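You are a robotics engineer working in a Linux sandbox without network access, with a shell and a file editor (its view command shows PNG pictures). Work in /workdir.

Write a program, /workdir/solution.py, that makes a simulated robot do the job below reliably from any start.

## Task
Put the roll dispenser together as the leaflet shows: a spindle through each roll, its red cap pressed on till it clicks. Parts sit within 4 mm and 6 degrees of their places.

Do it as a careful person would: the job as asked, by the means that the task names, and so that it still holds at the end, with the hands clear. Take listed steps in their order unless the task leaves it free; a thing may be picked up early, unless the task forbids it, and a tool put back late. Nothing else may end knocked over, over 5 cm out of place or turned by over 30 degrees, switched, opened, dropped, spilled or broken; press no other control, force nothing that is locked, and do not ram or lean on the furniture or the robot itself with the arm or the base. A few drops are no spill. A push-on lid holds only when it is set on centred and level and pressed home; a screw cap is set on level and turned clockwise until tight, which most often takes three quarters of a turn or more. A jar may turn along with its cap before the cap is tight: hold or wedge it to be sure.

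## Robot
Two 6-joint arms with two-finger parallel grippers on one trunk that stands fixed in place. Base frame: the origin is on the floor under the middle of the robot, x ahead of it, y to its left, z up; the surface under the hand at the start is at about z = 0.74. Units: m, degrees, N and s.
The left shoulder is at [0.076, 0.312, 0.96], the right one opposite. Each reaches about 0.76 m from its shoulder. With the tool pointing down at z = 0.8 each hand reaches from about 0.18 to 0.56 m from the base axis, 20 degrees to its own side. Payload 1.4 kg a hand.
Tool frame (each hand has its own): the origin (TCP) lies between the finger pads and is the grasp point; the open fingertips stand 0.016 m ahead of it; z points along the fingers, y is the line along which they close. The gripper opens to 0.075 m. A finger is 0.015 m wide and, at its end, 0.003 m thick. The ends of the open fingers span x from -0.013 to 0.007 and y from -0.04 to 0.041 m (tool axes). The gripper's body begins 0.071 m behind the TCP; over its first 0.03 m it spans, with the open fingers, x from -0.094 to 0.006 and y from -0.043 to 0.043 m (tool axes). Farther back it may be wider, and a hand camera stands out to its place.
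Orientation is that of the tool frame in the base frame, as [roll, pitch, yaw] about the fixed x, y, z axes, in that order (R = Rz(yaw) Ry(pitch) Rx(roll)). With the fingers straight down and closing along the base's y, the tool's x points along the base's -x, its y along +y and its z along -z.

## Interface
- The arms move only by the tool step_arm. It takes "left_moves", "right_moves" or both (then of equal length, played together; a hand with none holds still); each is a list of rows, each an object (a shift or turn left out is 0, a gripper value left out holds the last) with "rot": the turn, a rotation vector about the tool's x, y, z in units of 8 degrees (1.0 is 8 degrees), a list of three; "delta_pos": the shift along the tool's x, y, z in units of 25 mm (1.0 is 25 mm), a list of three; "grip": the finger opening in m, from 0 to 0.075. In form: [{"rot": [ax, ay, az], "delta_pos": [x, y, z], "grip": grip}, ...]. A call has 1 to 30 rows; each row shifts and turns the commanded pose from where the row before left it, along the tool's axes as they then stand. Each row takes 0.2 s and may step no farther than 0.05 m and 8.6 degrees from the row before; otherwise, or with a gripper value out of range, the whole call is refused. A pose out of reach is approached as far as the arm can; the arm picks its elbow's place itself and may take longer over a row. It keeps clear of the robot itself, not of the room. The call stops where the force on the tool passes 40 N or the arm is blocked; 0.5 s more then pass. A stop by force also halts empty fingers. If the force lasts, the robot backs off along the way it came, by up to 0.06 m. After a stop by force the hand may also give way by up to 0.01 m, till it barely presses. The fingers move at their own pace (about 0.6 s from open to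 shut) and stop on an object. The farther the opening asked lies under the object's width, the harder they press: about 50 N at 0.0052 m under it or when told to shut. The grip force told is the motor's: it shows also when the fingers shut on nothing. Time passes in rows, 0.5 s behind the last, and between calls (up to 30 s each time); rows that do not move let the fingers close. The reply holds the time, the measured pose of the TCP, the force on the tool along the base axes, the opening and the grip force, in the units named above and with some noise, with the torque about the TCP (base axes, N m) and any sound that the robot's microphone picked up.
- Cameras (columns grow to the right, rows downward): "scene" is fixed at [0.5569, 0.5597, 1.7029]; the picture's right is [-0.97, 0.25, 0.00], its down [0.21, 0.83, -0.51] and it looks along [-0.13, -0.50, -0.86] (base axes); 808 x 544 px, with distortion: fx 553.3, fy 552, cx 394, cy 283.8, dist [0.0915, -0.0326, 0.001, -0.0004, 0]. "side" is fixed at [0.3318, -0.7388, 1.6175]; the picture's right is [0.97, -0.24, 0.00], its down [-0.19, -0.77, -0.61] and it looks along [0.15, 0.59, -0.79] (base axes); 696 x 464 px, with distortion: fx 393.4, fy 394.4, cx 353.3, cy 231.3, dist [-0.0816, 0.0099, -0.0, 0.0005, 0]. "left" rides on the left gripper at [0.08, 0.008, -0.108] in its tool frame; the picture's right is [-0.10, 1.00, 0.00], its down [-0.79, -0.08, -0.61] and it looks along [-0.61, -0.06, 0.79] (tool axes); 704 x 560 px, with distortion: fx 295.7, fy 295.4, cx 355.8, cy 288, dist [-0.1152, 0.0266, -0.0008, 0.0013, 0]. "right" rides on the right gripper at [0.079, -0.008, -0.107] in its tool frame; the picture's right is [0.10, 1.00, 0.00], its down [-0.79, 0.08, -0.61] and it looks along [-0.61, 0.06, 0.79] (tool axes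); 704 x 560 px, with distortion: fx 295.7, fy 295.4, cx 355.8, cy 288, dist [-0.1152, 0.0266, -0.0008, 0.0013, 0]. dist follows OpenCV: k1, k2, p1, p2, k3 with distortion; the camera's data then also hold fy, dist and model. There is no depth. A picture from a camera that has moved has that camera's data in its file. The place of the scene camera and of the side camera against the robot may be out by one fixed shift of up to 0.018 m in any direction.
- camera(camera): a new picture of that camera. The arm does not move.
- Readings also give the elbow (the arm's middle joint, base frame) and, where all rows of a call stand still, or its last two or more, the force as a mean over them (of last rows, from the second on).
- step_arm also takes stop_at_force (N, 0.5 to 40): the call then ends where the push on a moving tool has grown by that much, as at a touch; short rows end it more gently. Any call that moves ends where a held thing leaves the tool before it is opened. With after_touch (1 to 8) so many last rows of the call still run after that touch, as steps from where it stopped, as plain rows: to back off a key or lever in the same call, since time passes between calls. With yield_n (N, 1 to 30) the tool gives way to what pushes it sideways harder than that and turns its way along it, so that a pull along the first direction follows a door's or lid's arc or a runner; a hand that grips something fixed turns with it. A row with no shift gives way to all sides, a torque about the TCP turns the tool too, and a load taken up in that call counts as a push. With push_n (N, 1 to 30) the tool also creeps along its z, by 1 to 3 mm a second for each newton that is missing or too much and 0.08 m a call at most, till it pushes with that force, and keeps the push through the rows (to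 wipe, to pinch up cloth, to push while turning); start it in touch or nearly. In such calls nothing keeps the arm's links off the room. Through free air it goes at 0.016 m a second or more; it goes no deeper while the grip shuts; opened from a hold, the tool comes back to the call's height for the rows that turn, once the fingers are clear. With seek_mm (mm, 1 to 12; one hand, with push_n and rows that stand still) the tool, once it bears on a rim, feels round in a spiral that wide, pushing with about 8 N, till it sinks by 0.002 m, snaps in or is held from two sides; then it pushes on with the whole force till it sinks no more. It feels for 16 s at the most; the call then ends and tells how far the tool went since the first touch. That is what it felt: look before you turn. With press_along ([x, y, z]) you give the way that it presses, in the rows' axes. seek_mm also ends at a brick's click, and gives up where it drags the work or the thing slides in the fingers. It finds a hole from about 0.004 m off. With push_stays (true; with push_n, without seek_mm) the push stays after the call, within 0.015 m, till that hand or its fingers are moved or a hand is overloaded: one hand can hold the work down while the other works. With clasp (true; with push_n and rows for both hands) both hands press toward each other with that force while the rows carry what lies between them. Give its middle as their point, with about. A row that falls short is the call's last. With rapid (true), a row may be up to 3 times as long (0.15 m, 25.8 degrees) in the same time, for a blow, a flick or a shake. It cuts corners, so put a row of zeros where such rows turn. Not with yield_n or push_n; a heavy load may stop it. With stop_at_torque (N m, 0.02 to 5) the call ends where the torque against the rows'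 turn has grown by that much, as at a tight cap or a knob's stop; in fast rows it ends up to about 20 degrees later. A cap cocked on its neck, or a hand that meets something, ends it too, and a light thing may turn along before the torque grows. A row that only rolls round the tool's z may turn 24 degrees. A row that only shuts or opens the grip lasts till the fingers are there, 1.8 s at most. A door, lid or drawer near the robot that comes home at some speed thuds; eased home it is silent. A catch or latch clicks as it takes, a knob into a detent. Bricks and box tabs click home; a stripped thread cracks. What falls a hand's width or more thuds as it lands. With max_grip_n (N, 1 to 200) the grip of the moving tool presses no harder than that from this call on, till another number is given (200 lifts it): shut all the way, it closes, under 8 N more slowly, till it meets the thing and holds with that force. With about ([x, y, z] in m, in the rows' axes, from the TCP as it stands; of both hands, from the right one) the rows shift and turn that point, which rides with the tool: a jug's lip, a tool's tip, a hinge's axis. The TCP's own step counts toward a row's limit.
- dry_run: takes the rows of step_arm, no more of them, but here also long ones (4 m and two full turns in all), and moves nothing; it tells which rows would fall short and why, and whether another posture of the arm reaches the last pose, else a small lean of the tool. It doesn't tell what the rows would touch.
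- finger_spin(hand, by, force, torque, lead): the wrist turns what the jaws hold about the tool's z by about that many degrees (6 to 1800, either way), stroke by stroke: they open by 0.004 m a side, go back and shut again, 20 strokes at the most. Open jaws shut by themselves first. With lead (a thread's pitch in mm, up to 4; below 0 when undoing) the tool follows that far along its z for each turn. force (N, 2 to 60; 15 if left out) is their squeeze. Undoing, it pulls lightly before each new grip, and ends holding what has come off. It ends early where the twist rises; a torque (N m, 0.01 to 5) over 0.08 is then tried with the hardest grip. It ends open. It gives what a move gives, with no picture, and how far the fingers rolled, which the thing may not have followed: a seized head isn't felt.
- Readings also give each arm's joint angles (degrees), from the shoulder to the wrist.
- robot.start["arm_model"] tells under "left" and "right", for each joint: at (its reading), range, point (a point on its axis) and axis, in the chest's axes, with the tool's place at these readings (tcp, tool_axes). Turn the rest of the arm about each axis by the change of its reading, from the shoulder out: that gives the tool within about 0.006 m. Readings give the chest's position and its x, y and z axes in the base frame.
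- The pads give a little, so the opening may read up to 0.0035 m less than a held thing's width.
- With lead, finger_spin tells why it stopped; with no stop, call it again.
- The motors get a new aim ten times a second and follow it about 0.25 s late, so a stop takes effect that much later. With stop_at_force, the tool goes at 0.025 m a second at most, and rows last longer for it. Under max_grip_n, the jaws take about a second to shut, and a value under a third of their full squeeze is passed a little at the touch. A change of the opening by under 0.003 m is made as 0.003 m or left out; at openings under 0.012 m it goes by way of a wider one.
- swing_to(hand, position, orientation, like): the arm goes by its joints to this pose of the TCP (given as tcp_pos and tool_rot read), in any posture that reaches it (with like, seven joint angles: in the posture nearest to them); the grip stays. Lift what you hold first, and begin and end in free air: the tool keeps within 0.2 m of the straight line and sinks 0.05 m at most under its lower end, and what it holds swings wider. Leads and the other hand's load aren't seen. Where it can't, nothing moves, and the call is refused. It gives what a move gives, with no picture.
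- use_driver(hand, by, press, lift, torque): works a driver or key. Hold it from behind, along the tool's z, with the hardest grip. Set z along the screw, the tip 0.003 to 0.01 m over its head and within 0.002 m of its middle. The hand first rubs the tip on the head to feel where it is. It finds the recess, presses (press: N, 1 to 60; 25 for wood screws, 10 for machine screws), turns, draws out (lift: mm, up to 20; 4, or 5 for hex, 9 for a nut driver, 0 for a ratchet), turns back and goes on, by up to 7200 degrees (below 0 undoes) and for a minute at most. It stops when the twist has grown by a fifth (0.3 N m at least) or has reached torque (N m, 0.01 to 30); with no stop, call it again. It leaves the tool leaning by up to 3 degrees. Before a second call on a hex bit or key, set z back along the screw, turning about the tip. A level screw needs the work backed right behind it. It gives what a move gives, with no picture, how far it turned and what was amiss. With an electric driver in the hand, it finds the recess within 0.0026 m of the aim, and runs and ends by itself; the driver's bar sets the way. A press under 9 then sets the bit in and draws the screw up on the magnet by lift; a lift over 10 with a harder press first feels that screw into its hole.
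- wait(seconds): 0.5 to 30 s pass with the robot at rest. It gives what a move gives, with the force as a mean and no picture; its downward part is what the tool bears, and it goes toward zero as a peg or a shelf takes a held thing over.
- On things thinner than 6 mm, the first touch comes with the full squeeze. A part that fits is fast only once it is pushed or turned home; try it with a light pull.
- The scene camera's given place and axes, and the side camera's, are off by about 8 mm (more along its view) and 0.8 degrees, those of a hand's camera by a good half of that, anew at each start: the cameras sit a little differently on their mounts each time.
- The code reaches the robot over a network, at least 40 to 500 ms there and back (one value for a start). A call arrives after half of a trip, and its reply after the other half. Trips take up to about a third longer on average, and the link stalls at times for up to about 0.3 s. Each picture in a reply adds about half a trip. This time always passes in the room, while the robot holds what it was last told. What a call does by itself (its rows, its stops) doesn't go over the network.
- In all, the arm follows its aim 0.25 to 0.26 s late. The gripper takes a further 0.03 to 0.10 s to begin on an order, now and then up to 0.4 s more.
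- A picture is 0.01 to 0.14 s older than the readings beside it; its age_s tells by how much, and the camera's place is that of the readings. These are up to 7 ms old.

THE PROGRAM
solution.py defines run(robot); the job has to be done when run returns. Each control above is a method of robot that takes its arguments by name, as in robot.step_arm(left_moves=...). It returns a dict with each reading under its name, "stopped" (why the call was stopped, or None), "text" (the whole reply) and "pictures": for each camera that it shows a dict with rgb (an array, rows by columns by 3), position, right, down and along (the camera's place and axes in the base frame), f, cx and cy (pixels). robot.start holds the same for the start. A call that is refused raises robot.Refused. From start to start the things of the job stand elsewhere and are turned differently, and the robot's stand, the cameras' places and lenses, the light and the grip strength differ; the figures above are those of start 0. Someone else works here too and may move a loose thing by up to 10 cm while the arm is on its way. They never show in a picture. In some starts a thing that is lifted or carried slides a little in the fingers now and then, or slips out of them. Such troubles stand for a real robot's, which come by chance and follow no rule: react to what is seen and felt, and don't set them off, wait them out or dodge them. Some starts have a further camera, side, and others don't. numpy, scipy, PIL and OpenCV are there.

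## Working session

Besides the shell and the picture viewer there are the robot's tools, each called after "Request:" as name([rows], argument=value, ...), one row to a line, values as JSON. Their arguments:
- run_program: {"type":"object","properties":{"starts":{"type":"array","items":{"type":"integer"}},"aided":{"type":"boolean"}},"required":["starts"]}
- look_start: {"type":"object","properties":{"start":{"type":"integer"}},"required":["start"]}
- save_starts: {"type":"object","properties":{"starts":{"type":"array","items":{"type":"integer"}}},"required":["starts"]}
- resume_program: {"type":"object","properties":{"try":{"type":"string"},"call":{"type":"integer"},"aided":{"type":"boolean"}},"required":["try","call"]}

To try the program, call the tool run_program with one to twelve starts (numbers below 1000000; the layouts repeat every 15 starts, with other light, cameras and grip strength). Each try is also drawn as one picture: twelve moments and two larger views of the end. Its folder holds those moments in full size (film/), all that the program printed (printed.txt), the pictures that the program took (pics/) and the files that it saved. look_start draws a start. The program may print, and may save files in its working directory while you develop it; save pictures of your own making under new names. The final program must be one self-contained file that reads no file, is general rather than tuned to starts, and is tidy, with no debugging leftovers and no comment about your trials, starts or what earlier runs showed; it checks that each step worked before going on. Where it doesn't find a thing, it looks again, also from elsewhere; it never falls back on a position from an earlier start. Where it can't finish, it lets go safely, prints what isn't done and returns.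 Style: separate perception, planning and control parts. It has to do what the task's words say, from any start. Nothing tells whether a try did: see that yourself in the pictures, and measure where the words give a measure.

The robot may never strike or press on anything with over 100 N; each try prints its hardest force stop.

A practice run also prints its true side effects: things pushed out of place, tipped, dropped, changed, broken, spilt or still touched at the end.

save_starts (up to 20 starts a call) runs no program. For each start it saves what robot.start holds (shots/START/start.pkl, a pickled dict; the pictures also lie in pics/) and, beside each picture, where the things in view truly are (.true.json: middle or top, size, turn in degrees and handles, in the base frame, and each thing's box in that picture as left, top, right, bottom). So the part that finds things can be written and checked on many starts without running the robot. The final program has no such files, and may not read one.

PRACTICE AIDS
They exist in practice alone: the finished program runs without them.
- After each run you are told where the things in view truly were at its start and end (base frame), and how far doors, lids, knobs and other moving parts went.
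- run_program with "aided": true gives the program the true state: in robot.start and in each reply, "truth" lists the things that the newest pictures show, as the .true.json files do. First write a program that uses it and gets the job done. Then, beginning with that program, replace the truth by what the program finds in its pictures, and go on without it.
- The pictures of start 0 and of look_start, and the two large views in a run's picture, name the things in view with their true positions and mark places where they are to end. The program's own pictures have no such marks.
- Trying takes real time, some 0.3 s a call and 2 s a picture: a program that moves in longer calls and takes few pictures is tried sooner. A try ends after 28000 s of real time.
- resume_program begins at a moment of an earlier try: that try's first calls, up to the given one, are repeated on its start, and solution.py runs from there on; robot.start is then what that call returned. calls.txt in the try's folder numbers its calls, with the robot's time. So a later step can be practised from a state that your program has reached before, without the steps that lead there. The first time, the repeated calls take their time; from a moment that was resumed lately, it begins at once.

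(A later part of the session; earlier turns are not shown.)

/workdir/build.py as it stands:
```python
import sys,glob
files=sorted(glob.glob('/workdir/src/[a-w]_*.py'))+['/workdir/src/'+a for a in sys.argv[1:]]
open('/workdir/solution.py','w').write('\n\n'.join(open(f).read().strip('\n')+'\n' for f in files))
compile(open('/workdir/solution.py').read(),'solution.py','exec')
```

```bash
cd /workdir && sed -n 305,400p runs/048_start245/trace.txt | cut -c1-170; cat runs/048_start245/printed.txt | tail -20
```

```text
  284 t445 push_on>press>exert R n2 at[ 458 -277  782] F[  4 -14   7] w26.9 lead[ 0  0  1 -1  0  0] push12   
  285 t446 push_on>press>exert L n2 at[379 -33 784] F[-6 17 -1] w26.7 lead[0 0 0 1 0 0] push16 on frame [-122.9   75.3   40.1] [57.3 -0.9  1.5]  
  285 t446 push_on>press>exert R n2 at[ 456 -275  782] F[  7 -21   8] w26.9 lead[ 0  0  0 -1  0  0] push16   
  286 t447 push_on>press>exert L n2 at[379 -35 785] F[-6 19 -2] w26.7 lead[1 0 0 1 0 0] push19 on frame [-121.3   74.8   41.1] [57.3 -0.9  1.6]  snap
  286 t447 push_on>press>exert R n2 at[ 455 -274  781] F[  7 -24  10] w26.9 lead[-1  0  0 -1 -1  0] push19   snap
  287 t447 press>relax>exert L n1 at[379 -34 784] F[-5 13  0] w26.7 lead[0 0 1 1 0 0] push17 on frame [-122.2   75.5   40.1] [57.3 -0.8  1.4]  
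  287 t447 press>relax>exert R n1 at[ 456 -275  781] F[  8 -21   9] w26.9 lead[ 0  0  0 -1  0  0] push17   
  288 t450 press>relax>exert L n7 at[380 -28 780] F[ 0 -2 -1] w26.7 lead[0 0 0 1 0 0] push0 on frame [-128.    78.1   36.4] [57.3 -0.3  0.6]  
  288 t450 press>relax>exert R n7 at[ 460 -280  783] F[ 3 -2  2] w26.9 lead[0 0 0 0 0 0] push0   
  289 t450 press_cap>let_go>grip L n1 at[378 -26 779] F[ 1 -1  0] w41.8 lead[0 0 0 1 0 0] push0   
  290 t452 let_go>back_off>line L n4 at[365  13 827] F[ 2 -1 -1] w41.8 lead[0 0 0 1 0 0] push0   
  291 t453 fit_cap>let_go>grip R n1 at[ 460 -281  783] F[1 0 0] w41.8 lead[0 0 0 0 0 0] push0   
  292 t455 let_go>back_off>line R n5 at[ 469 -305  842] F[-1  1  0] w41.8 lead[ 0  0  1 -1  0  0] push0   
293 LOOK left by confirm 1.0s frame:6,-5,1/-1 green:6,-6,0/-1 white:6,-6,0/-1 brown:6,-4,1/-1 bar:1,-9,0/0 s1:6,-4,1/-1 c2:8,-6,0/-1 c3:8,-6,-1/0
==== fit_cap() after call 293 t455
  294 t458 approach>go>travel L n7 at[576 135 811] F[-6  0  0] w44.7 lead[ 0  0  0  0 -1  0] push0   
295 LOOK left by confirm 0.7s frame:6,-5,1/-1 rest:3,-7,0/0 green:6,-6,1/-1 bar:1,-9,0/0 s1:6,-6,1/-1 c1:10,-6,0/-1 c2:8,-5,0/-1 c3:7,-5,-1/0
  296 t460 close_in>descend>line L n3 at[577 109 786] F[-5  1  1] w44.7 lead[0 0 0 0 0 0] push0   
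  297 t461 close_in>descend>line L n3 at[580  88 762] F[-5  1  1] w44.7 lead[0 0 0 0 0 1] push0   
  298 t462 descend>settle>line L n1 at[580  88 762] F[2 1 2] w44.7 lead[0 0 0 0 1 0] push0   
  299 t463 descend>settle>line L n1 at[582  90 763] F[3 0 2] w44.7 lead[0 0 0 0 0 0] push0   
  300 t465 take>close_in>grip L n1 at[581  90 762] F[-1  0  0] w26.9 lead[0 0 0 1 0 0] push0   
  301 t466 fetch>lift>line L n5 at[581  90 820] F[ 0  1 -1] w26.9 lead[0 0 0 1 0 0] push0   
  302 t468 approach>go>travel R n4 at[ 357 -345  842] F[ 2  0 -2] w44.7 lead[0 0 0 0 0 0] push0   
303 LOOK right by confirm 0.8s frame:6,-5,1/-1 rest:3,-7,0/0 green:6,-6,1/-1 white:5,-5,1/-1 brown:5,-4,1/-1 s1:5,-5,1/-1 s2:5,-5,1/179 s3:5,-5,1/180
  304 t470 close_in>descend>line R n3 at[ 353 -335  813] F[-1  0  0] w44.7 lead[ 0  0  0 -1  0  0] push0   
  305 t471 descend>settle>line R n1 at[ 351 -333  810] F[0 0 1] w44.7 lead[ 0  0  0 -1  0  0] push0   
  306 t472 close_in>descend>line R n3 at[ 348 -321  783] F[-1  0  2] w44.7 lead[ 0  0  0 -1  0  0] push0   
  307 t474 hold_knob>close_in>grip R n1 at[ 347 -321  782] F[-3  1  0] w26.9 lead[0 0 0 0 0 0] push0   
  308 t477 press_cap>go>travel L n14 at[256 -42 812] F[ 2 -2 -2] w26.9 lead[0 0 0 0 0 0] push0 on frame [-151.8  -44.6   63.8] [57.3 -0.  -0.4]  
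  309 t479 fit_cap>press_cap>line L n4 at[255 -42 783] F[1 0 2] w26.9 lead[0 0 0 0 0 0] push0 on frame [-152.1  -45.1   34.2] [57.3 -0.1 -0.1]  
310 RETAKE left 0.7s
312 LOOK left by press_cap 2.1s frame:5,-5,1/-1 green:5,-6,0/-1 c2:7,-5,0/-1 c3:7,-5,-1/0
  313 t486 fit_cap>press_cap>line L n4 at[256 -40 812] F[ 0  0 -1] w26.9 lead[0 0 0 0 0 0] push0 on frame [-153.4  -43.7   64. ] [57.3  0.4 -0. ]  
  314 t487 fit_cap>let_go>grip R n1 at[ 348 -320  782] F[ 0  1 -1] w42.0 lead[0 0 0 0 0 0] push0   
  315 t488 let_go>back_off>line R n5 at[ 357 -345  841] F[ 0  0 -2] w42.0 lead[0 0 0 0 0 0] push0   
TROUBLE Trouble('the cap does not click on') ['attempt', 'method', 'fit_cap']
  316 t489 attempt>empty_hand>exert R n1 at[ 357 -345  841] F[ 1  0 -1] w42.0 lead[0 0 0 0 0 0] push0   
  317 t490 attempt>empty_hand>exert L n1 at[256 -40 813] F[ 0  0 -1] w26.9 lead[ 0  0  0  0 -1  0] push0 on frame [-153.   -43.6   64.4] [57.3  0.5 -0. ]  
  318 t493 lay_down>go>travel L n8 at[282 188 813] F[ 2  1 -1] w26.9 lead[ 0  0 -1  1 -1 -1] push0   
319 LOOK left by lay_down 0.7s frame:4,-7,1/-1 brown:4,-5,1/-1 bar:1,-9,0/0 s1:4,-7,1/-1 c1:9,-6,0/-1 c3:6,-7,0/-1
  320 t495 empty_hand>lay_down>line L n3 at[278 191 775] F[-2 -1  0] w26.9 lead[0 0 0 0 0 0] push0   
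  321 t496 empty_hand>lay_down>line L n3 at[281 189 761] F[-3  5 13] w26.9 lead[ 0  0  0 -1  0  0] push0   
  322 t497 lay_down>let_go>grip L n1 at[280 188 760] F[0 1 2] w43.9 lead[ 0  0 -1  0  0  0] push0   
  323 t499 let_go>back_off>line L n6 at[278 230 810] F[ 0  0 -2] w43.9 lead[ 0  0  0  0 -1 -1] push0   
324 LOOK left by confirm 0.4s frame:4,-6,2/-1 brown:4,-5,1/-1 s1:4,-6,1/-1 c1:7,-5,0/-1 c2:6,-6,0/-1
  325 t502 park>retire>travel R n10 at[ 273 -419  971] F[ 2 -1  1] w42.0 lead[0 0 1 0 0 1] push0   
  326 t505 park>retire>travel L n13 at[269 420 968] F[ 0  0 -2] w43.9 lead[ 0  0 -1  0  0  0] push0   
327 LOOK scene by take_stock 0.8s frame:5,-5,1/-1 rest:3,-8,0/0 green:5,-6,1/-1 white:5,-5,1/-1 brown:5,-4,1/-1 bar:1,-9,0/0 s1:5,-7,0/-1 s2:5,-5,0/179 s3:5,-5,1/-180 c1:
328 LOOK side by take_stock 0.5s frame:5,-6,1/-1 green:5,-6,0/-1 white:5,-6,0/-1 brown:5,-5,0/-1 s2:5,-6,0/179 s3:5,-6,0/-180 c1:8,-4,0/-1 c2:6,-6,0/-1 c3:6,-6,0/0
==== fit_cap() after call 328 t505
  329 t510 approach>go>travel L n13 at[283 233 808] F[1 0 0] w43.9 lead[0 0 0 0 0 0] push0   
330 LOOK left by confirm 0.4s frame:5,-6,1/-1 brown:5,-5,0/-1 s1:5,-7,0/-1 c1:8,-4,0/-1 c2:6,-6,0/-1
  331 t512 close_in>descend>line L n4 at[283 206 781] F[0 1 2] w43.9 lead[0 0 0 0 0 0] push0   
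  332 t513 close_in>descend>line L n4 at[283 185 760] F[1 1 1] w43.9 lead[0 1 0 0 0 0] push0   
  333 t514 descend>settle>line L n1 at[282 187 758] F[-1  0 -1] w43.9 lead[0 0 0 0 1 0] push0   
  334 t516 take>close_in>grip L n1 at[283 187 757] F[0 0 2] w27.1 lead[0 0 0 0 0 0] push0   
  335 t517 fetch>lift>line L n5 at[283 187 816] F[ 1  0 -2] w27.1 lead[0 0 0 0 0 0] push0   
  336 t520 approach>go>travel R n10 at[ 355 -350  843] F[-2  2  1] w44.9 lead[ 0  0  0 -1  0  0] push0   
337 LOOK right by confirm 0.9s frame:5,-6,1/-1 green:5,-6,0/-1 white:5,-5,0/-1 brown:5,-5,0/-1 s1:4,-5,1/-1 s2:4,-5,0/179 s3:5,-5,0/-180
  338 t522 close_in>descend>line R n3 at[ 352 -333  810] F[1 0 1] w44.9 lead[ 0  0  1 -1  0  0] push0   
  339 t523 close_in>descend>line R n3 at[ 347 -320  782] F[ 0 -1  3] w44.9 lead[ 0  0  1 -1  0  0] push0   
  340 t525 hold_knob>close_in>grip R n1 at[ 347 -319  782] F[-2  0  0] w26.9 lead[ 0  0  1 -1  0  0] push0   
  341 t527 press_cap>go>travel L n8 at[257 -42 808] F[-1  2  2] w27.1 lead[ 0  0 -1  0  0  1] push0 on frame [-154.3  -41.3   64.3] [57.3 -0.1 -0.2]  
  342 t528 fit_cap>press_cap>line L n3 at[257 -43 780] F[0 0 1] w27.1 lead[ 0  0  0 -1  0  0] push0 on frame [-153.2  -42.7   36.6] [57.3 -0.  -0.2]  
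343 LOOK left by press_cap 0.9s frame:5,-6,1/-1 green:5,-6,0/-1 c1:7,-6,-2/0 c2:6,-5,-1/-1 c3:6,-6,-1/0
  344 t530 fit_cap>press_cap>line L n1 at[257 -49 779] F[0 1 1] w27.1 lead[0 0 0 0 0 1] push0 on frame [-147.8  -44.9   34.5] [57.3 -0.3  0.2]  
  345 t531 settle_load>settle>line L n1 at[258 -50 780] F[-1  0  1] w27.1 lead[0 0 0 0 0 0] push0 on frame [-147.3  -44.1   35.4] [57.3  0.1  0.1]  
  346 t532 press_cap>push_on>line L n5 at[261 -64 779] F[-1  2  1] w27.1 lead[ 0  0 -1  0  0  0] push0 on frame [-132.3  -45.3   34. ] [57.3  0.1 -0. ]  
  347 t534 push_on>press>exert L n2 at[264 -69 782] F[-2  4  0] w27.1 lead[0 0 0 1 0 0] push4 on frame [-126.7  -44.7   37.2] [57.3 -0.   1.2]  
  347 t534 push_on>press>exert R n2 at[ 346 -317  781] F[-1 -2  2] w26.9 lead[ 0  0  0 -1  0  0] push4   
  348 t535 push_on>press>exert L n2 at[264 -70 783] F[-3  8  0] w27.1 lead[0 0 0 1 0 0] push8 on frame [-125.6  -44.6   38.1] [57.3 -0.1  1.4]  
  348 t535 push_on>press>exert R n2 at[ 346 -316  781] F[ 1 -7  2] w26.9 lead[0 0 0 0 0 0] push8   
  349 t536 push_on>press>exert L n2 at[264 -72 784] F[-2 10 -2] w27.1 lead[0 0 0 1 0 0] push12 on frame [-124.1  -45.3   39.3] [57.3 -0.2  1.7]  
  349 t536 push_on>press>exert R n2 at[ 345 -315  781] F[  3 -13   4] w26.9 lead[ 0  0  0 -1  0  0] push12   
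  350 t537 push_on>press>exert L n2 at[264 -73 784] F[-6 16 -1] w27.1 lead[0 0 0 2 0 0] push16 on frame [-122.7  -45.7   39.9] [57.3 -0.2  2. ]  
  350 t537 push_on>press>exert R n2 at[ 343 -313  781] F[  7 -18   4] w26.9 lead[ 0  0  0 -1 -1  0] push16   
  351 t538 push_on>press>exert L n2 at[265 -74 785] F[-8 21 -1] w27.1 lead[0 0 0 1 0 0] push19 on frame [-121.8  -45.1   40.6] [57.3 -0.1  1.9]  
  351 t538 push_on>press>exert R n2 at[ 342 -313  781] F[  8 -22   6] w26.9 lead[ 0  0  0 -1 -1  0] push19   
  352 t539 push_on>press>exert L n2 at[265 -74 785] F[-6 18  1] w27.1 lead[0 0 1 1 0 0] push23 on frame [-121.2  -45.1   40.8] [57.3 -0.2  2. ]  
  352 t539 push_on>press>exert R n2 at[ 342 -312  782] F[ 10 -27   9] w26.9 lead[-1  0  0 -1 -1  0] push23   
  354 t542 push_on>press>exert L n2 at[263 -70 782] F[ 1  0 -1] w27.1 lead[0 0 0 0 0 0] push0 on frame [-126.1  -45.3   37.2] [57.3 -0.2  0.4]  
  354 t542 push_on>press>exert R n2 at[ 346 -317  781] F[ 3 -6  7] w26.9 lead[0 0 0 0 0 0] push0   
  355 t542 press>relax>exert L n1 at[263 -70 782] F[0 0 0] w27.1 lead[0 0 0 0 0 0] push0 on frame [-126.1  -45.3   37.2] [57.3 -0.2  0.4]  
  355 t542 press>relax>exert R n1 at[ 346 -317  781] F[ 2 -6  8] w26.9 lead[0 0 0 0 0 0] push0   
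  356 t543 press>relax>exert L n1 at[263 -70 782] F[ 2 -2  0] w27.1 lead[0 0 0 0 0 0] push0 on frame [-126.1  -45.3   37.2] [57.3 -0.2  0.4]  
  356 t543 press>relax>exert R n1 at[ 346 -317  781] F[ 2 -7  7] w26.9 lead[0 0 0 0 0 0] push0   
  357 t544 press_cap>let_go>grip L n1 at[264 -73 784] F[0 1 1] w42.0 lead[0 0 0 1 0 0] push0   
  358 t546 let_go>back_off>line L n5 at[259 -36 835] F[ 1 -2 -1] w42.0 lead[ 0  0  0  2  0 -1] push0   
  359 t548 fit_cap>let_go>grip R n1 at[ 346 -317  781] F[1 0 0] w42.0 lead[0 0 0 0 0 0] push0   
  360 t550 let_go>back_off>line R n5 at[ 352 -338  838] F[ 0  0 -1] w42.0 lead[ 0 -1  0 -1 -1  0] push0   
361 LOOK left by confirm 1.0s frame:7,-6,1/-1 rest:3,-8,0/0 green:7,-7,0/-1 white:7,-6,0/-1 brown:7,-6,0/-1 bar:1,-9,0/0 c1:7,-5,-1/-1 c2:8,-6,-1/-1 c3:8,-6,-1/0
==== fit_bar() after call 361 t550
  362 t556 approach>go>travel R n16 at[ 408 -792  799] F[0 0 2] w35.9 lead[ 0  0 -1 -1  1  0] push0   
363 LOOK right by confirm 0.3s rest:3,-8,0/0 bar:7,-9,0/0
  364 t557 approach>go>travel R n1 at[ 413 -792  795] F[-2  3  2] w35.9 lead[ 0  0 -1  0  1  0] push0   
Setback Trouble('the cap does not click on') call 315
The dispenser is put together.
```

```bash
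cd /workdir && cat src/k_job.py
```

```text
# ======================================================================================
# The job
# ======================================================================================
MOST_STEPS, MOST_FAILURES = 70, 6
# How far a part may lie off its place: at first, and in the end. The part of the frame's weight that a hand bears.
WELL_PLACED, JUST_PLACED, FRAME_SHARE = 2.5 * MM, 3.2 * MM, 7.5
# The forces that press a cap on, and the share of them that bears down to keep the spindle in its slots.
PRESSES, HARD_PRESSES, PRESS_DIP = (4, 8, 12, 16, 19, 22, 25, 28, 31), (32, 36, 40), 0.22
# Drawn back this far, a spindle leaves too little of its tip for the cap; and this far, it leaves the far slot.
TIP_TOO_SHORT, TIP_INSIDE = 11 * MM, 20 * MM
SPINDLE_ENDS = ((-SPINDLE_HALF, 0, 0), (KNOB_FACE, 0, 0))
BAR_AIMS = np.array([(0, 0), (0, 0), (2, 0), (-2, 0), (1, 1.8), (-1, -1.8), (-1, 1.8), (1, -1.8)]) * MM
# The bar is a little higher than it is wide, which the jaws' opening shows.
BAR_ON_ITS_SIDE = 0.0204
Step = namedtuple('Step', 'title work')


class Job(Handler):
    """Does the leaflet's steps in their order, always the first one that isn't done."""

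    def __init__(self, robot):
        super().__init__(robot)
        self.site, self.adjusted = None, dict.fromkeys(ROLLS + SPINDLES, 0)

    def open_steps(self):
        belief = self.belief
        lost = [name for name in ('frame', 'rest', *belief.fallen) if not belief.knows(name)]
        steps = [Step(f'finding the {name}', functools.partial(self.find, name)) for name in lost]
        if not self.frame_is_placed():
            steps.append(Step('setting up the frame', self.place_frame))
        for cradle, name in enumerate(ROLLS):
            if not belief.seated([name], cradle):
                steps.append(Step(f'laying in the {name}', functools.partial(self.seat_roll, cradle)))
            steps += self.adjustments(cradle, WELL_PLACED, most_tries=3)
        for names, work in ((SPINDLES, self.fit_spindle), (CAPS, self.fit_cap)):
            steps += [Step(f'fitting {name}', work) for name in names[3 - len(self.open_cradles(names)):]]
        if belief.parent.get('bar') != 'frame':
            steps.append(Step('fitting the guide bar', self.fit_bar))
        return steps + [step for cradle in range(3) for step in self.adjustments(cradle, JUST_PLACED)]

    def off_place(self, cradle, limit):
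        """The roll or the spindle of a cradle, where it lies farther than this from its place along the axis."""
        belief = self.belief
        roll, spindle = belief.seated([ROLLS[cradle]], cradle), belief.seated(SPINDLES, cradle)
        return ([roll] * bool(roll and abs(belief.local[roll][0, 3]) > limit)
                + [spindle] * bool(spindle and belief.local[spindle][0, 3] > SPINDLE_HOME + max(limit, 3 * MM)))

    def adjustments(self, cradle, limit, most_tries=np.inf):
        return [Step(f'bringing the {name} to its place', functools.partial(self.adjust, name, cradle))
                for name in self.off_place(cradle, limit) if self.adjusted[name] < most_tries]

    def open_cradles(self, names):
        return [cradle for cradle in range(3) if not self.belief.seated(names, cradle)]

    def unfitted(self, names):
        """Those of the things that aren't in the frame yet; it looks for one if it knows of none."""
        names = [name for name in names if self.belief.parent.get(name) != 'frame']
        if not names:
            raise Trouble('a part sits in the wrong place on the frame')
        if not any(map(self.belief.knows, names)):
            self.find(names[0])
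        return [name for name in names if self.belief.knows(name)]

    def run(self):
        failures, checked = Counter(), False
        self.attempt(self.begin)
        for _ in range(MOST_STEPS):
            steps = self.open_steps()
            step = steps[0] if steps else Step('the last look', self.inspect)
            if checked and not steps or failures[step.title] >= MOST_FAILURES:
                break
            worked = self.attempt(step.work)
            if not worked:
                failures[step.title] += 1
                self.clear_hands()
                self.attempt(self.take_stock)
            checked = worked and not steps
        self.clear_hands()
        left = dict.fromkeys(step.title for step in self.open_steps())
        print('Not done: ' + ', '.join(left) if left else 'The dispenser is put together.')

    @staticmethod
    def attempt(work, *arguments):
        """Returns whether the work went through; no fault may end the program with the hands in the work."""
        try:
            work(*arguments)
            return True
        except Exception as trouble:
            print(f'Setback: {trouble}')
            return False

    def begin(self):
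        for camera in (*self.fixed_cameras, *HANDS):
            picture = self.robot.start['pictures'][camera]
            self.eyes.see(camera, picture, self.arms.reading(camera) if camera in HANDS else None)
        self.look_from_afar()
        self.survey()
        self.look_from_afar()
        self.need('frame', 'rest', *ROLLS, 'bar', *CAPS)

    def inspect(self):
        self.look_over(self.belief.pose('frame')[:3, 3])
        self.look_from_afar()

    def take_stock(self):
        """After a setback; whatever has fallen then needs a near look."""
        for camera in self.fixed_cameras:
            self.look(camera)
        for name in self.belief.fallen:
            self.belief.forget(name)

    def clear_hands(self):
        """Lets go of what is only held fast, lays down what is carried, and takes the hands out of the way."""
        hands = sorted(HANDS, key=lambda hand: bool(self.belief.load(hand)))
        for action, hand in itertools.product((self.empty_hand, self.park), hands):
            self.attempt(action, hand)

    def empty_hand(self, hand):
        belief, name = self.belief, self.belief.load(hand)
        self.arms.exert({hand: NO_PUSH})
        if name and name != 'frame' and belief.knows('frame'):
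            try:
                return self.lay_down(hand, spot_station(belief, name, [belief.pose('frame')]))
            except Trouble:
                name = belief.load(hand)
        if name:
            self.set_down_here(hand, name)
        if name or belief.pose(hand)[2, 3] < TABLE + 0.075:
            self.let_go(hand, float(np.clip(belief.opening[hand] + 0.012, END_RELEASE, OPEN)))
        return None

    def set_down_here(self, hand, name):
        """Lowers the load till it touches what is under it."""
        drop = self.belief.pose(name)[2, 3] - stance(name)[2, 3]
        self.belief.let_fall(name)
        with contextlib.suppress(Trouble):
            self.arms.sink(hand, drop)

    def in_frame(self, name):
        return self.belief.relative(name, 'frame')[0]

    def fix_to_frame(self, name, place):
        self.belief.put(name, 'frame', place, spread((2.5, 1, 1), 0.6))

    def line_up(self, hand, place, camera, points, sag=0.0):
        """Brings the load, which may sag in the fingers by some degrees, to a place on the frame by sight."""
        belief, checked = self.belief, False
        for _ in range(4):
            self.go(hand, self.tool_at(hand, place), beside_other=camera != hand)
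            load = belief.load(hand)
            belief.loosen(load, sag ** 2 * grip_play(belief.local[load], (1, 0.1, 0.5), (0.1, 1, 0.25)))
            if not self.look(camera, ['frame']) & {'frame', *belief.children('frame')} and not checked:
                self.find('frame')
                checked = True
            self.need('frame')
            if self.load_miss(hand, place, points) < 0.008:
                return self.settle_load(hand, place, 1.5 * MM, points)
        raise Trouble(f'the {belief.load(hand)} does not line up with the frame')

    def tool_at(self, hand, place):
        return self.tool_for(hand, self.belief.pose('frame') @ place)

    def load_miss(self, hand, place, points=((0, 0, 0),)):
        """How far the worst of these points of the load is from where the place on the frame would have it."""
        return norm(apply(self.in_frame(self.belief.load(hand)), points) - apply(place, points), axis=1).max()

    def settle_load(self, hand, place, tolerance, points=((0, 0, 0),)):
        held = apply(self.belief.local[self.belief.load(hand)], points)
        self.arms.settle(hand, self.tool_at(hand, place), tolerance, held)

    def feel_for(self, hand, across, is_in):
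        """Rubs a load that bears on a rim round in ever wider circles, till it is in."""
        for radius in (2.5 * MM, 4.5 * MM):
            if not is_in():
                tool, angles = self.belief.pose(hand), np.arange(13) * np.pi / 6
                circle = np.c_[np.cos(angles), np.sin(angles)] @ self.belief.pose('frame')[:3, across].T * radius
                self.arms.line(hand, *(shifted(tool, shift) for shift in circle), tool, speed=0.025)

    def route_on_frame(self, hand, station):
        return inverse(self.belief.pose('frame')) @ self.route(hand, station)

    # ---- the frame ----
    def frame_is_placed(self):
        if self.site is None or not self.belief.knows('frame'):
            return False
        twist = twist_between(self.site, self.belief.pose('frame'))
        return bool(self.belief.children('frame')) or norm(twist[:2]) < 0.03 and abs(twist[5]) < 8 * DEG

    def place_frame(self):
        """Brings the frame nearer to its site, or shifts a thing that is in its way."""
        belief = self.belief
        if self.site is None:
            self.site = belief.pose('frame') if belief.children('frame') else choose_site(belief)
            return
        slide = plan_slide(belief, self.site)
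        if slide.in_the_way:
            self.shift(slide.in_the_way[0], slide.way)
            return
        hand = self.take('frame', *FITTING['frame'], lambda: [slide_station(plan_slide(belief, self.site))])
        slide = plan_slide(belief, self.site)
        grasp = hand and belief.relative(hand, 'frame')[0]
        choice = hand and not slide.in_the_way and keep_grasp(belief, hand, grasp, [slide_station(slide)])
        if not choice:
            self.site = None
            raise Trouble('the frame cannot be slid to its site')
        self.slide_frame(hand, slide_station(slide).places[choice.picks[0], ::-1])

    def slide_frame(self, hand, way):
        """The hand bears most of the weight, while the far edge stays on the table."""
        belief, arms = self.belief, self.arms
        belief.grasped('frame', hand)
        local = belief.local['frame']
        tools = way @ inverse(local)
        arms.exert({hand: Push(EZ * FRAME_SHARE, local[:3, 3] * (0, 0.55, 0))})
        arms.line(hand, *shifted(tools, EZ * 0.003), speed=0.06)
        arms.settle(hand, shifted(tools[-1], EZ * 0.003), 4 * MM, TOOL_POINTS)
        arms.exert({hand: NO_PUSH})
        arms.line(hand, flat_pose(0, 0, tools[-1, 2, 3] - belief.pose(hand)[2, 3], 0) @ belief.pose(hand), ease=True)
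        belief.laid_down('frame')
        self.let_go(hand, HOLDS['frame'].opening)
        self.confirm(hand, 'frame')

    # ---- the rolls ----
    def seat_roll(self, cradle):
        belief, arms, name = self.belief, self.arms, ROLLS[cradle]

        def station():
            return seat_station(belief, name, on_axis(cradle, up=0.002))
        hand = self.fetch(name, lambda: [station()])
        seat, above = self.route_on_frame(hand, station())
        self.line_up(hand, above, hand, ((-0.1, 0, 0), (0.1, 0, 0)))
        for height, speed in ((0.022, 0.06), (0.008, 0.05), (-0.002, 0.04)):
            arms.line(hand, self.tool_at(hand, shifted(seat, EZ * height)), speed=speed)
            if self.load_miss(hand, shifted(seat, EZ * height), ((-0.1, 0, 0), (0.1, 0, 0))) > 9 * MM:
                arms.line(hand, self.tool_at(hand, above))
                raise Trouble(f'the {name} does not go down into its cradle')
        self.leave(hand, name, cradle)

    def leave(self, hand, name, cradle):
        """Lets go of a roll or a spindle that lies in its cradle."""
        x = self.in_frame(name)[0, 3]
        self.fix_to_frame(name, on_axis(cradle, x if name in ROLLS else max(x, SPINDLE_STOP)))
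        self.let_go(hand, ROLL_RELEASE if name in ROLLS else END_RELEASE)
        self.confirm(hand, name)

    def adjust(self, name, cradle):
        """Moves a roll or a spindle along its cradle."""
        belief = self.belief
        self.adjusted[name] += 1
        if name in SPINDLES and belief.local[name][0, 3] > TIP_INSIDE:
            self.refit_spindle(name, cradle)
        elif hand := self.take(name, *FITTING[name], lambda: []):
            way = belief.pose('frame')[:3, 0] * ((0.0 if name in ROLLS else SPINDLE_STOP) - belief.local[name][0, 3])
            belief.grasped(name, hand)
            tool = shifted(belief.pose(hand), way + EZ * 0.5 * MM)
            self.arms.line(hand, tool, speed=0.02)
            self.arms.settle(hand, tool, 1 * MM if name in ROLLS else 2 * MM)
            self.leave(hand, name, cradle)
        if name in self.off_place(cradle, JUST_PLACED):
            raise Trouble(f'the {name} is not at its place yet')

    # ---- the spindles ----
    def choose_part(self, names, station):
        """The part and the cradle that go together most easily; where none do, it makes room."""
        belief = self.belief
        for _ in range(4):
            parts = self.unfitted(names)
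            pairs = list(itertools.product(parts, self.open_cradles(names)))
            choices = [choose_grasp(belief, *FITTING[name], [pick_station(belief, name), station(belief, name, cradle)])
                       for name, cradle in pairs]
            if any(choices):
                return min(zip(choices, pairs), key=lambda entry: entry[0].cost if entry[0] else np.inf)[1]
            frame = belief.pose('frame')
            movable = loose_things(belief) + belief.children('rest')
            blocking = [name for name in movable if in_lanes(belief, frame, name)]
            targets = [station(belief, parts[0], cradle) for cradle in self.open_cradles(names)]
            targets = [target for target in targets if choose_grasp(belief, *FITTING[parts[0]], [target])]
            if targets:
                self.shift(parts[0], [frame], targets[:1])
            elif blocking:
                self.shift(blocking[0], [frame])
        raise Trouble(f'the {names[0].split()[0]}s cannot be brought to the frame')

    def fit_spindle(self):
        belief = self.belief
        name, cradle = self.choose_part(SPINDLES, lane_station)
        self.fetch(name, lambda: [lane_station(belief, name, cradle)])
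        self.thread(name, cradle)

    def refit_spindle(self, name, cradle):
        if self.take(name, *FITTING[name], lambda: [lane_station(self.belief, name, cradle)]):
            self.belief.grasped(name, 'right')
            self.draw_out(self.lane(name, cradle))
            self.thread(name, cradle)

    def lane(self, name, cradle):
        return Lane(*self.route_on_frame('right', lane_station(self.belief, name, cradle))[:len(Lane._fields)])

    def thread(self, name, cradle):
        """Puts the spindle in the right hand through the walls' slots and its roll."""
        belief = self.belief
        for azimuth, aside in ((0, 0), (15, 0), (-15, 0), (0, 2.5), (0, -2.5)):
            lane, through = self.lane(name, cradle), False
            self.aim_spindle(lane, azimuth)
            try:
                through = self.enter(Lane(*(with_tip_moved(T, EY * aside * MM) for T in lane))) and self.push_home(lane)
            finally:
                if not through and belief.load('right'):
                    self.draw_out(lane)
            if through:
                belief.loosen(ROLLS[cradle], spread((3, 0, 0), 0))
                belief.loosen('frame', lying(2, 0.7))
                return self.leave('right', name, cradle)
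        raise Trouble('the spindle does not go through its roll')

    def aim_spindle(self, lane, azimuth):
        """The left hand's camera finds the tip from the caps' side, then across its last view, till two views agree."""
        belief, name = self.belief, self.belief.load('right')

        def rays(azimuths, tilts):
            return downward(heading(belief.pose('frame')) + np.array(azimuths) * DEG, tilts)
        for _ in range(2):
            if not (self.watch_tip(lane, rays((azimuth - 10, azimuth, azimuth + 10), (48, 55, 62)))
                    or self.watch_tip(lane, rays(range(-40, 41, 20), (40, 50, 60, 68)))):
                raise Trouble('the left hand finds no place to watch from')
            if self.arms.way_to('right', self.tool_at('right', lane.raised)):
                break
            self.go('right', self.tool_at('right', lane.raised))
        self.line_up('right', lane.raised, 'left', SPINDLE_ENDS, sag=4)
        for _ in range(3):
            tip = apply(belief.local[name], SPINDLE_ENDS[0])
            last = unit(apply(belief.pose('right'), tip) - belief.pose('camera left')[:3, 3])
            others = rays(range(-90, 91, 15), (12, 24, 36, 48))
            if self.watch_tip(lane, others[others @ last < np.cos(27 * DEG)]):
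                self.line_up('right', lane.raised, 'left', SPINDLE_ENDS)
            if norm(apply(belief.local[name], SPINDLE_ENDS[0]) - tip) < 6 * MM:
                break

    def watch_tip(self, lane, rays):
        """Returns whether the left hand found a view along one of the rays, clear of the right hand's way."""
        belief = self.belief
        points = [*apply(lane.raised, SPINDLE_ENDS), *lattice((0, WALL), CRADLES, [AXIS_HEIGHT])]
        places = lane.home, lane.before_far_slot, lane.deep, lane.midway, lane.raised
        targets, tools = apply(belief.pose('frame'), points), [self.tool_at('right', place) for place in places]
        postures = belief.joints_for('right', [*tools, backed(tools[0], HOVER), belief.pose('right')])[0]
        view = plan_view(belief, ['left'], targets, rays, (0.22, 0.26, 0.3), postures)
        if view:
            self.go(*view, OPEN, beside_other=True)
        return view is not None

    def slide(self, place, speed=0.025, most_lag=4.5 * MM):
        """Moves the spindle; returns whether it got there. Where its tip bumps, the hand lags and nods."""
        try:
            self.arms.line('right', self.tool_at('right', place), speed=speed)
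        except Crowded:
            self.park('left')
            self.arms.line('right', self.tool_at('right', place), speed=speed)
        tip, knob = apply(self.in_frame(self.belief.load('right')), SPINDLE_ENDS) - apply(place, SPINDLE_ENDS)
        return knob[0] < most_lag and abs(tip[1]) < 8 * MM and tip[2] > -8 * MM

    def enter(self, lane):
        """Returns whether the tip went through the near wall and along the roll's core."""
        self.slide(lane.start, 0.05)
        self.settle_load('right', lane.start, 1.5 * MM, SPINDLE_ENDS)
        return (all(map(self.slide, (lane.in_slot, lane.sunk, lane.at_core, lane.entered)))
                and all(self.slide(place, 0.06, 8 * MM) for place in (lane.midway, lane.deep, lane.before_far_slot)))

    def push_home(self, lane):
        """Returns whether the tip found the far slot; where it bumps, it backs off and aims a little aside."""
        for aside, up in ((0, 0), (0, 4), (3.5, 2), (-3.5, 2), (0, 8), (0, -4)):
            before, *steps = (with_tip_moved(place, np.array([0, aside, up]) * MM) for place in lane[3:0:-1])
            self.settle_load('right', before, 2 * MM, SPINDLE_ENDS)
            if all(map(self.slide, steps)):
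                self.slide(shifted(lane.home, EX * (SPINDLE_STOP - SPINDLE_HOME - 0.002)))
                return True
            self.arms.line('right', self.tool_at('right', lane.before_far_slot), speed=0.04, ease=True)
            self.look('left')
        return False

    def draw_out(self, lane):
        x = self.in_frame(self.belief.load('right'))[0, 3]
        places = [place for place in lane[:-2] if place[0, 3] > x] + [lane.start, lane.raised]
        self.arms.line('right', *(self.tool_at('right', place) for place in places), speed=0.06, ease=True)

    # ---- the caps ----
    def fit_cap(self):
        belief = self.belief
        for name in self.unfitted(CAPS):
            self.tell_mouth(name)
        name, cradle = self.choose_part(CAPS, cap_station)
        spindle = belief.seated(SPINDLES, cradle)
        self.fetch(name, lambda: [cap_station(belief, name, cradle)])
        if self.in_frame(name)[0, 3] > CAP_START:
            self.go('left', self.tool_at('left', self.route_on_frame('left', cap_station(belief, name, cradle))[-1]))
        self.hold_knob(spindle)
        clicked = self.press_cap(name, cradle, spindle)
        self.let_go('right', END_RELEASE)
        belief.loosen('frame', lying(6, 2))
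        if not clicked:
            belief.mouth_votes[name] = 0.0
            raise Trouble('the cap does not click on')
        self.confirm('left', name)

    def hold_knob(self, spindle):
        """The right hand holds the spindle against the push."""
        belief = self.belief
        ready = self.approach(spindle, lambda _: any_grasp(belief, *FITTING[spindle], [pick_station(belief, spindle)]))
        if ready is None:
            raise Trouble('the right hand cannot reach the knob')
        if self.in_frame(spindle)[0, 3] > TIP_TOO_SHORT:
            raise Trouble(f'the {spindle} does not stand out far enough for its cap')
        self.close_in(*ready, spindle)
        belief.loosen(spindle, spread((1, 0.7, 0.7), 0.3))

    def press_cap(self, name, cradle, spindle):
        """Returns whether the cap clicked on; the left hand has then let go of it."""
        belief, arms = self.belief, self.arms
        home, start, above = self.route_on_frame('left', cap_station(belief, name, cradle))
        self.go('left', self.tool_at('left', above), beside_other=True)
        for aside, up in ((0, 0), (0, 0), (0, 3), (0, -3), (3, 0), (-3, 0)):
            arms.line('left', self.tool_at('left', start), speed=0.05, ease=True)
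            seen = self.look('left', ['frame'])
            if name not in seen or not seen & {'frame', *belief.children('frame')}:
                break
            x = self.in_frame(spindle)[0, 3]
            tip = on_axis(cradle, x - SPINDLE_HALF)[:3, 3] + np.array([0, aside, up]) * MM
            near, on = (pose(tip + EX * way, home[:3, :3]) for way in (-CAP_HALF - 0.006, -0.001))
            arms.line('left', self.tool_at('left', near), speed=0.03)
            self.settle_load('left', near, 0.8 * MM)
            if self.push_on(name, on):
                self.fix_to_frame(name, on_axis(cradle, x + CAP_HOME - SPINDLE_HOME))
                self.let_go('left', END_RELEASE)
                return True
            arms.line('left', self.tool_at('left', start), speed=0.05, ease=True)
            arms.drop_stale_lead('left')
            arms.line('left', self.tool_at('left', start), self.tool_at('left', above), speed=0.05)
        arms.line('left', self.tool_at('left', above), speed=0.05)
        return False

    def push_on(self, name, place):
        """Slides the cap onto the tip and presses ever harder; returns whether it clicked.

        The robot keeps up only so much of a push, so the last resort is a short sharp one.
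        """
        belief, arms = self.belief, self.arms
        clicks, knob, axis = arms.clicks, belief.pose('right')[:3, 3], belief.pose('frame')[:3, 0]

        def shortfall():
            return place[0, 3] - self.in_frame(name)[0, 3] + (belief.pose('right')[:3, 3] - knob) @ axis

        def pushes(force):
            return {'left': Push((axis - EZ * PRESS_DIP) * force, belief.local[name][:3, 3]),
                    'right': Push((-axis - EZ * PRESS_DIP) * force, np.zeros(3))}

        def press(*forces):
            if shortfall() < 6.5 * MM:
                for force in forces:
                    if arms.clicks > clicks or arms.exert(pushes(force), sharply=force in HARD_PRESSES):
                        break
                arms.relax()
            return arms.clicks > clicks

        def most(forces, is_possible):
            return max((force for force in forces if is_possible(pushes(force))), default=forces[0])
        arms.line('left', self.tool_at('left', place), speed=0.02)
        self.feel_for('left', [1, 2], lambda: shortfall() < 4.5 * MM)
        return press(*PRESSES) or press(most(PRESSES, arms.can_keep), most(HARD_PRESSES, arms.have_room))

    # ---- the guide bar ----
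    def fit_bar(self):
        belief = self.belief
        hand = self.fetch('bar', lambda: [seat_station(belief, 'bar', BAR_SEAT)])
        if belief.opening[hand] > BAR_ON_ITS_SIDE:
            raise Trouble('the guide bar was taken by the wrong faces')
        seat, above = self.route_on_frame(hand, seat_station(belief, 'bar', BAR_SEAT))
        self.line_up(hand, above, hand, BAR_HOLES)
        try:
            if not any(self.lower_bar(hand, seat, aim) for aim in BAR_AIMS):
                raise Trouble('the guide bar does not go onto its pegs')
        except Trouble:
            if belief.load(hand):
                self.arms.line(hand, self.tool_at(hand, above), ease=True)
            raise
        self.fix_to_frame('bar', BAR_SEAT)
        self.let_go(hand, BAR_RELEASE)
        self.confirm(hand, 'bar')

    def lower_bar(self, hand, seat, aim):
        """Returns whether the bar, aimed this far beside its seat, went down over the pegs."""
        arms = self.arms

        def height():
            return apply(self.in_frame('bar'), BAR_HOLES)[:, 2].max() - seat[2, 3]
        near, over = (shifted(seat, (*aim, PEG_LENGTH + gap)) for gap in (8 * MM, 3 * MM))
        arms.line(hand, self.tool_at(hand, near), speed=0.05, ease=True)
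        self.look(hand)
        arms.line(hand, self.tool_at(hand, over), speed=0.03)
        self.settle_load(hand, over, 0.8 * MM, BAR_HOLES)
        holes = apply(self.belief.local['bar'], BAR_HOLES)
        if not arms.sink(hand, height() - 0.4 * PEG_LENGTH, holes):
            entered = max(height() - 2.5 * MM, 0.6 * PEG_LENGTH)
            self.feel_for(hand, [0, 1], lambda: height() < entered)
            if height() > entered:
                return False
        arms.sink(hand, height() + 2 * MM, holes)
        self.look(hand)
        return height() < 7 * MM
```

```bash
cd /workdir && python3 build.py && wc solution.py && awk 'length>120' solution.py | wc -l && grep -n "print(\|open(\|truth\|pickle\|import" solution.py | cut -c1-140; python3 -m pyflakes solution.py 2>&1 | head; cp solution.py old/clean_u.py; python3 -c "import solution"
```

```text
  3226  19800 166534 solution.py
0
6:import contextlib
7:import functools
8:import itertools
9:from collections import Counter, namedtuple
11:import cv2
12:import numpy as np
13:from scipy.spatial import ConvexHull, cKDTree
14:from scipy.spatial.transform import Rotation
2795:        print('Not done: ' + ', '.join(left) if left else 'The dispenser is put together.')
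2804:            print(f'Setback: {trouble}')
python3.13: No module named pyflakes
```

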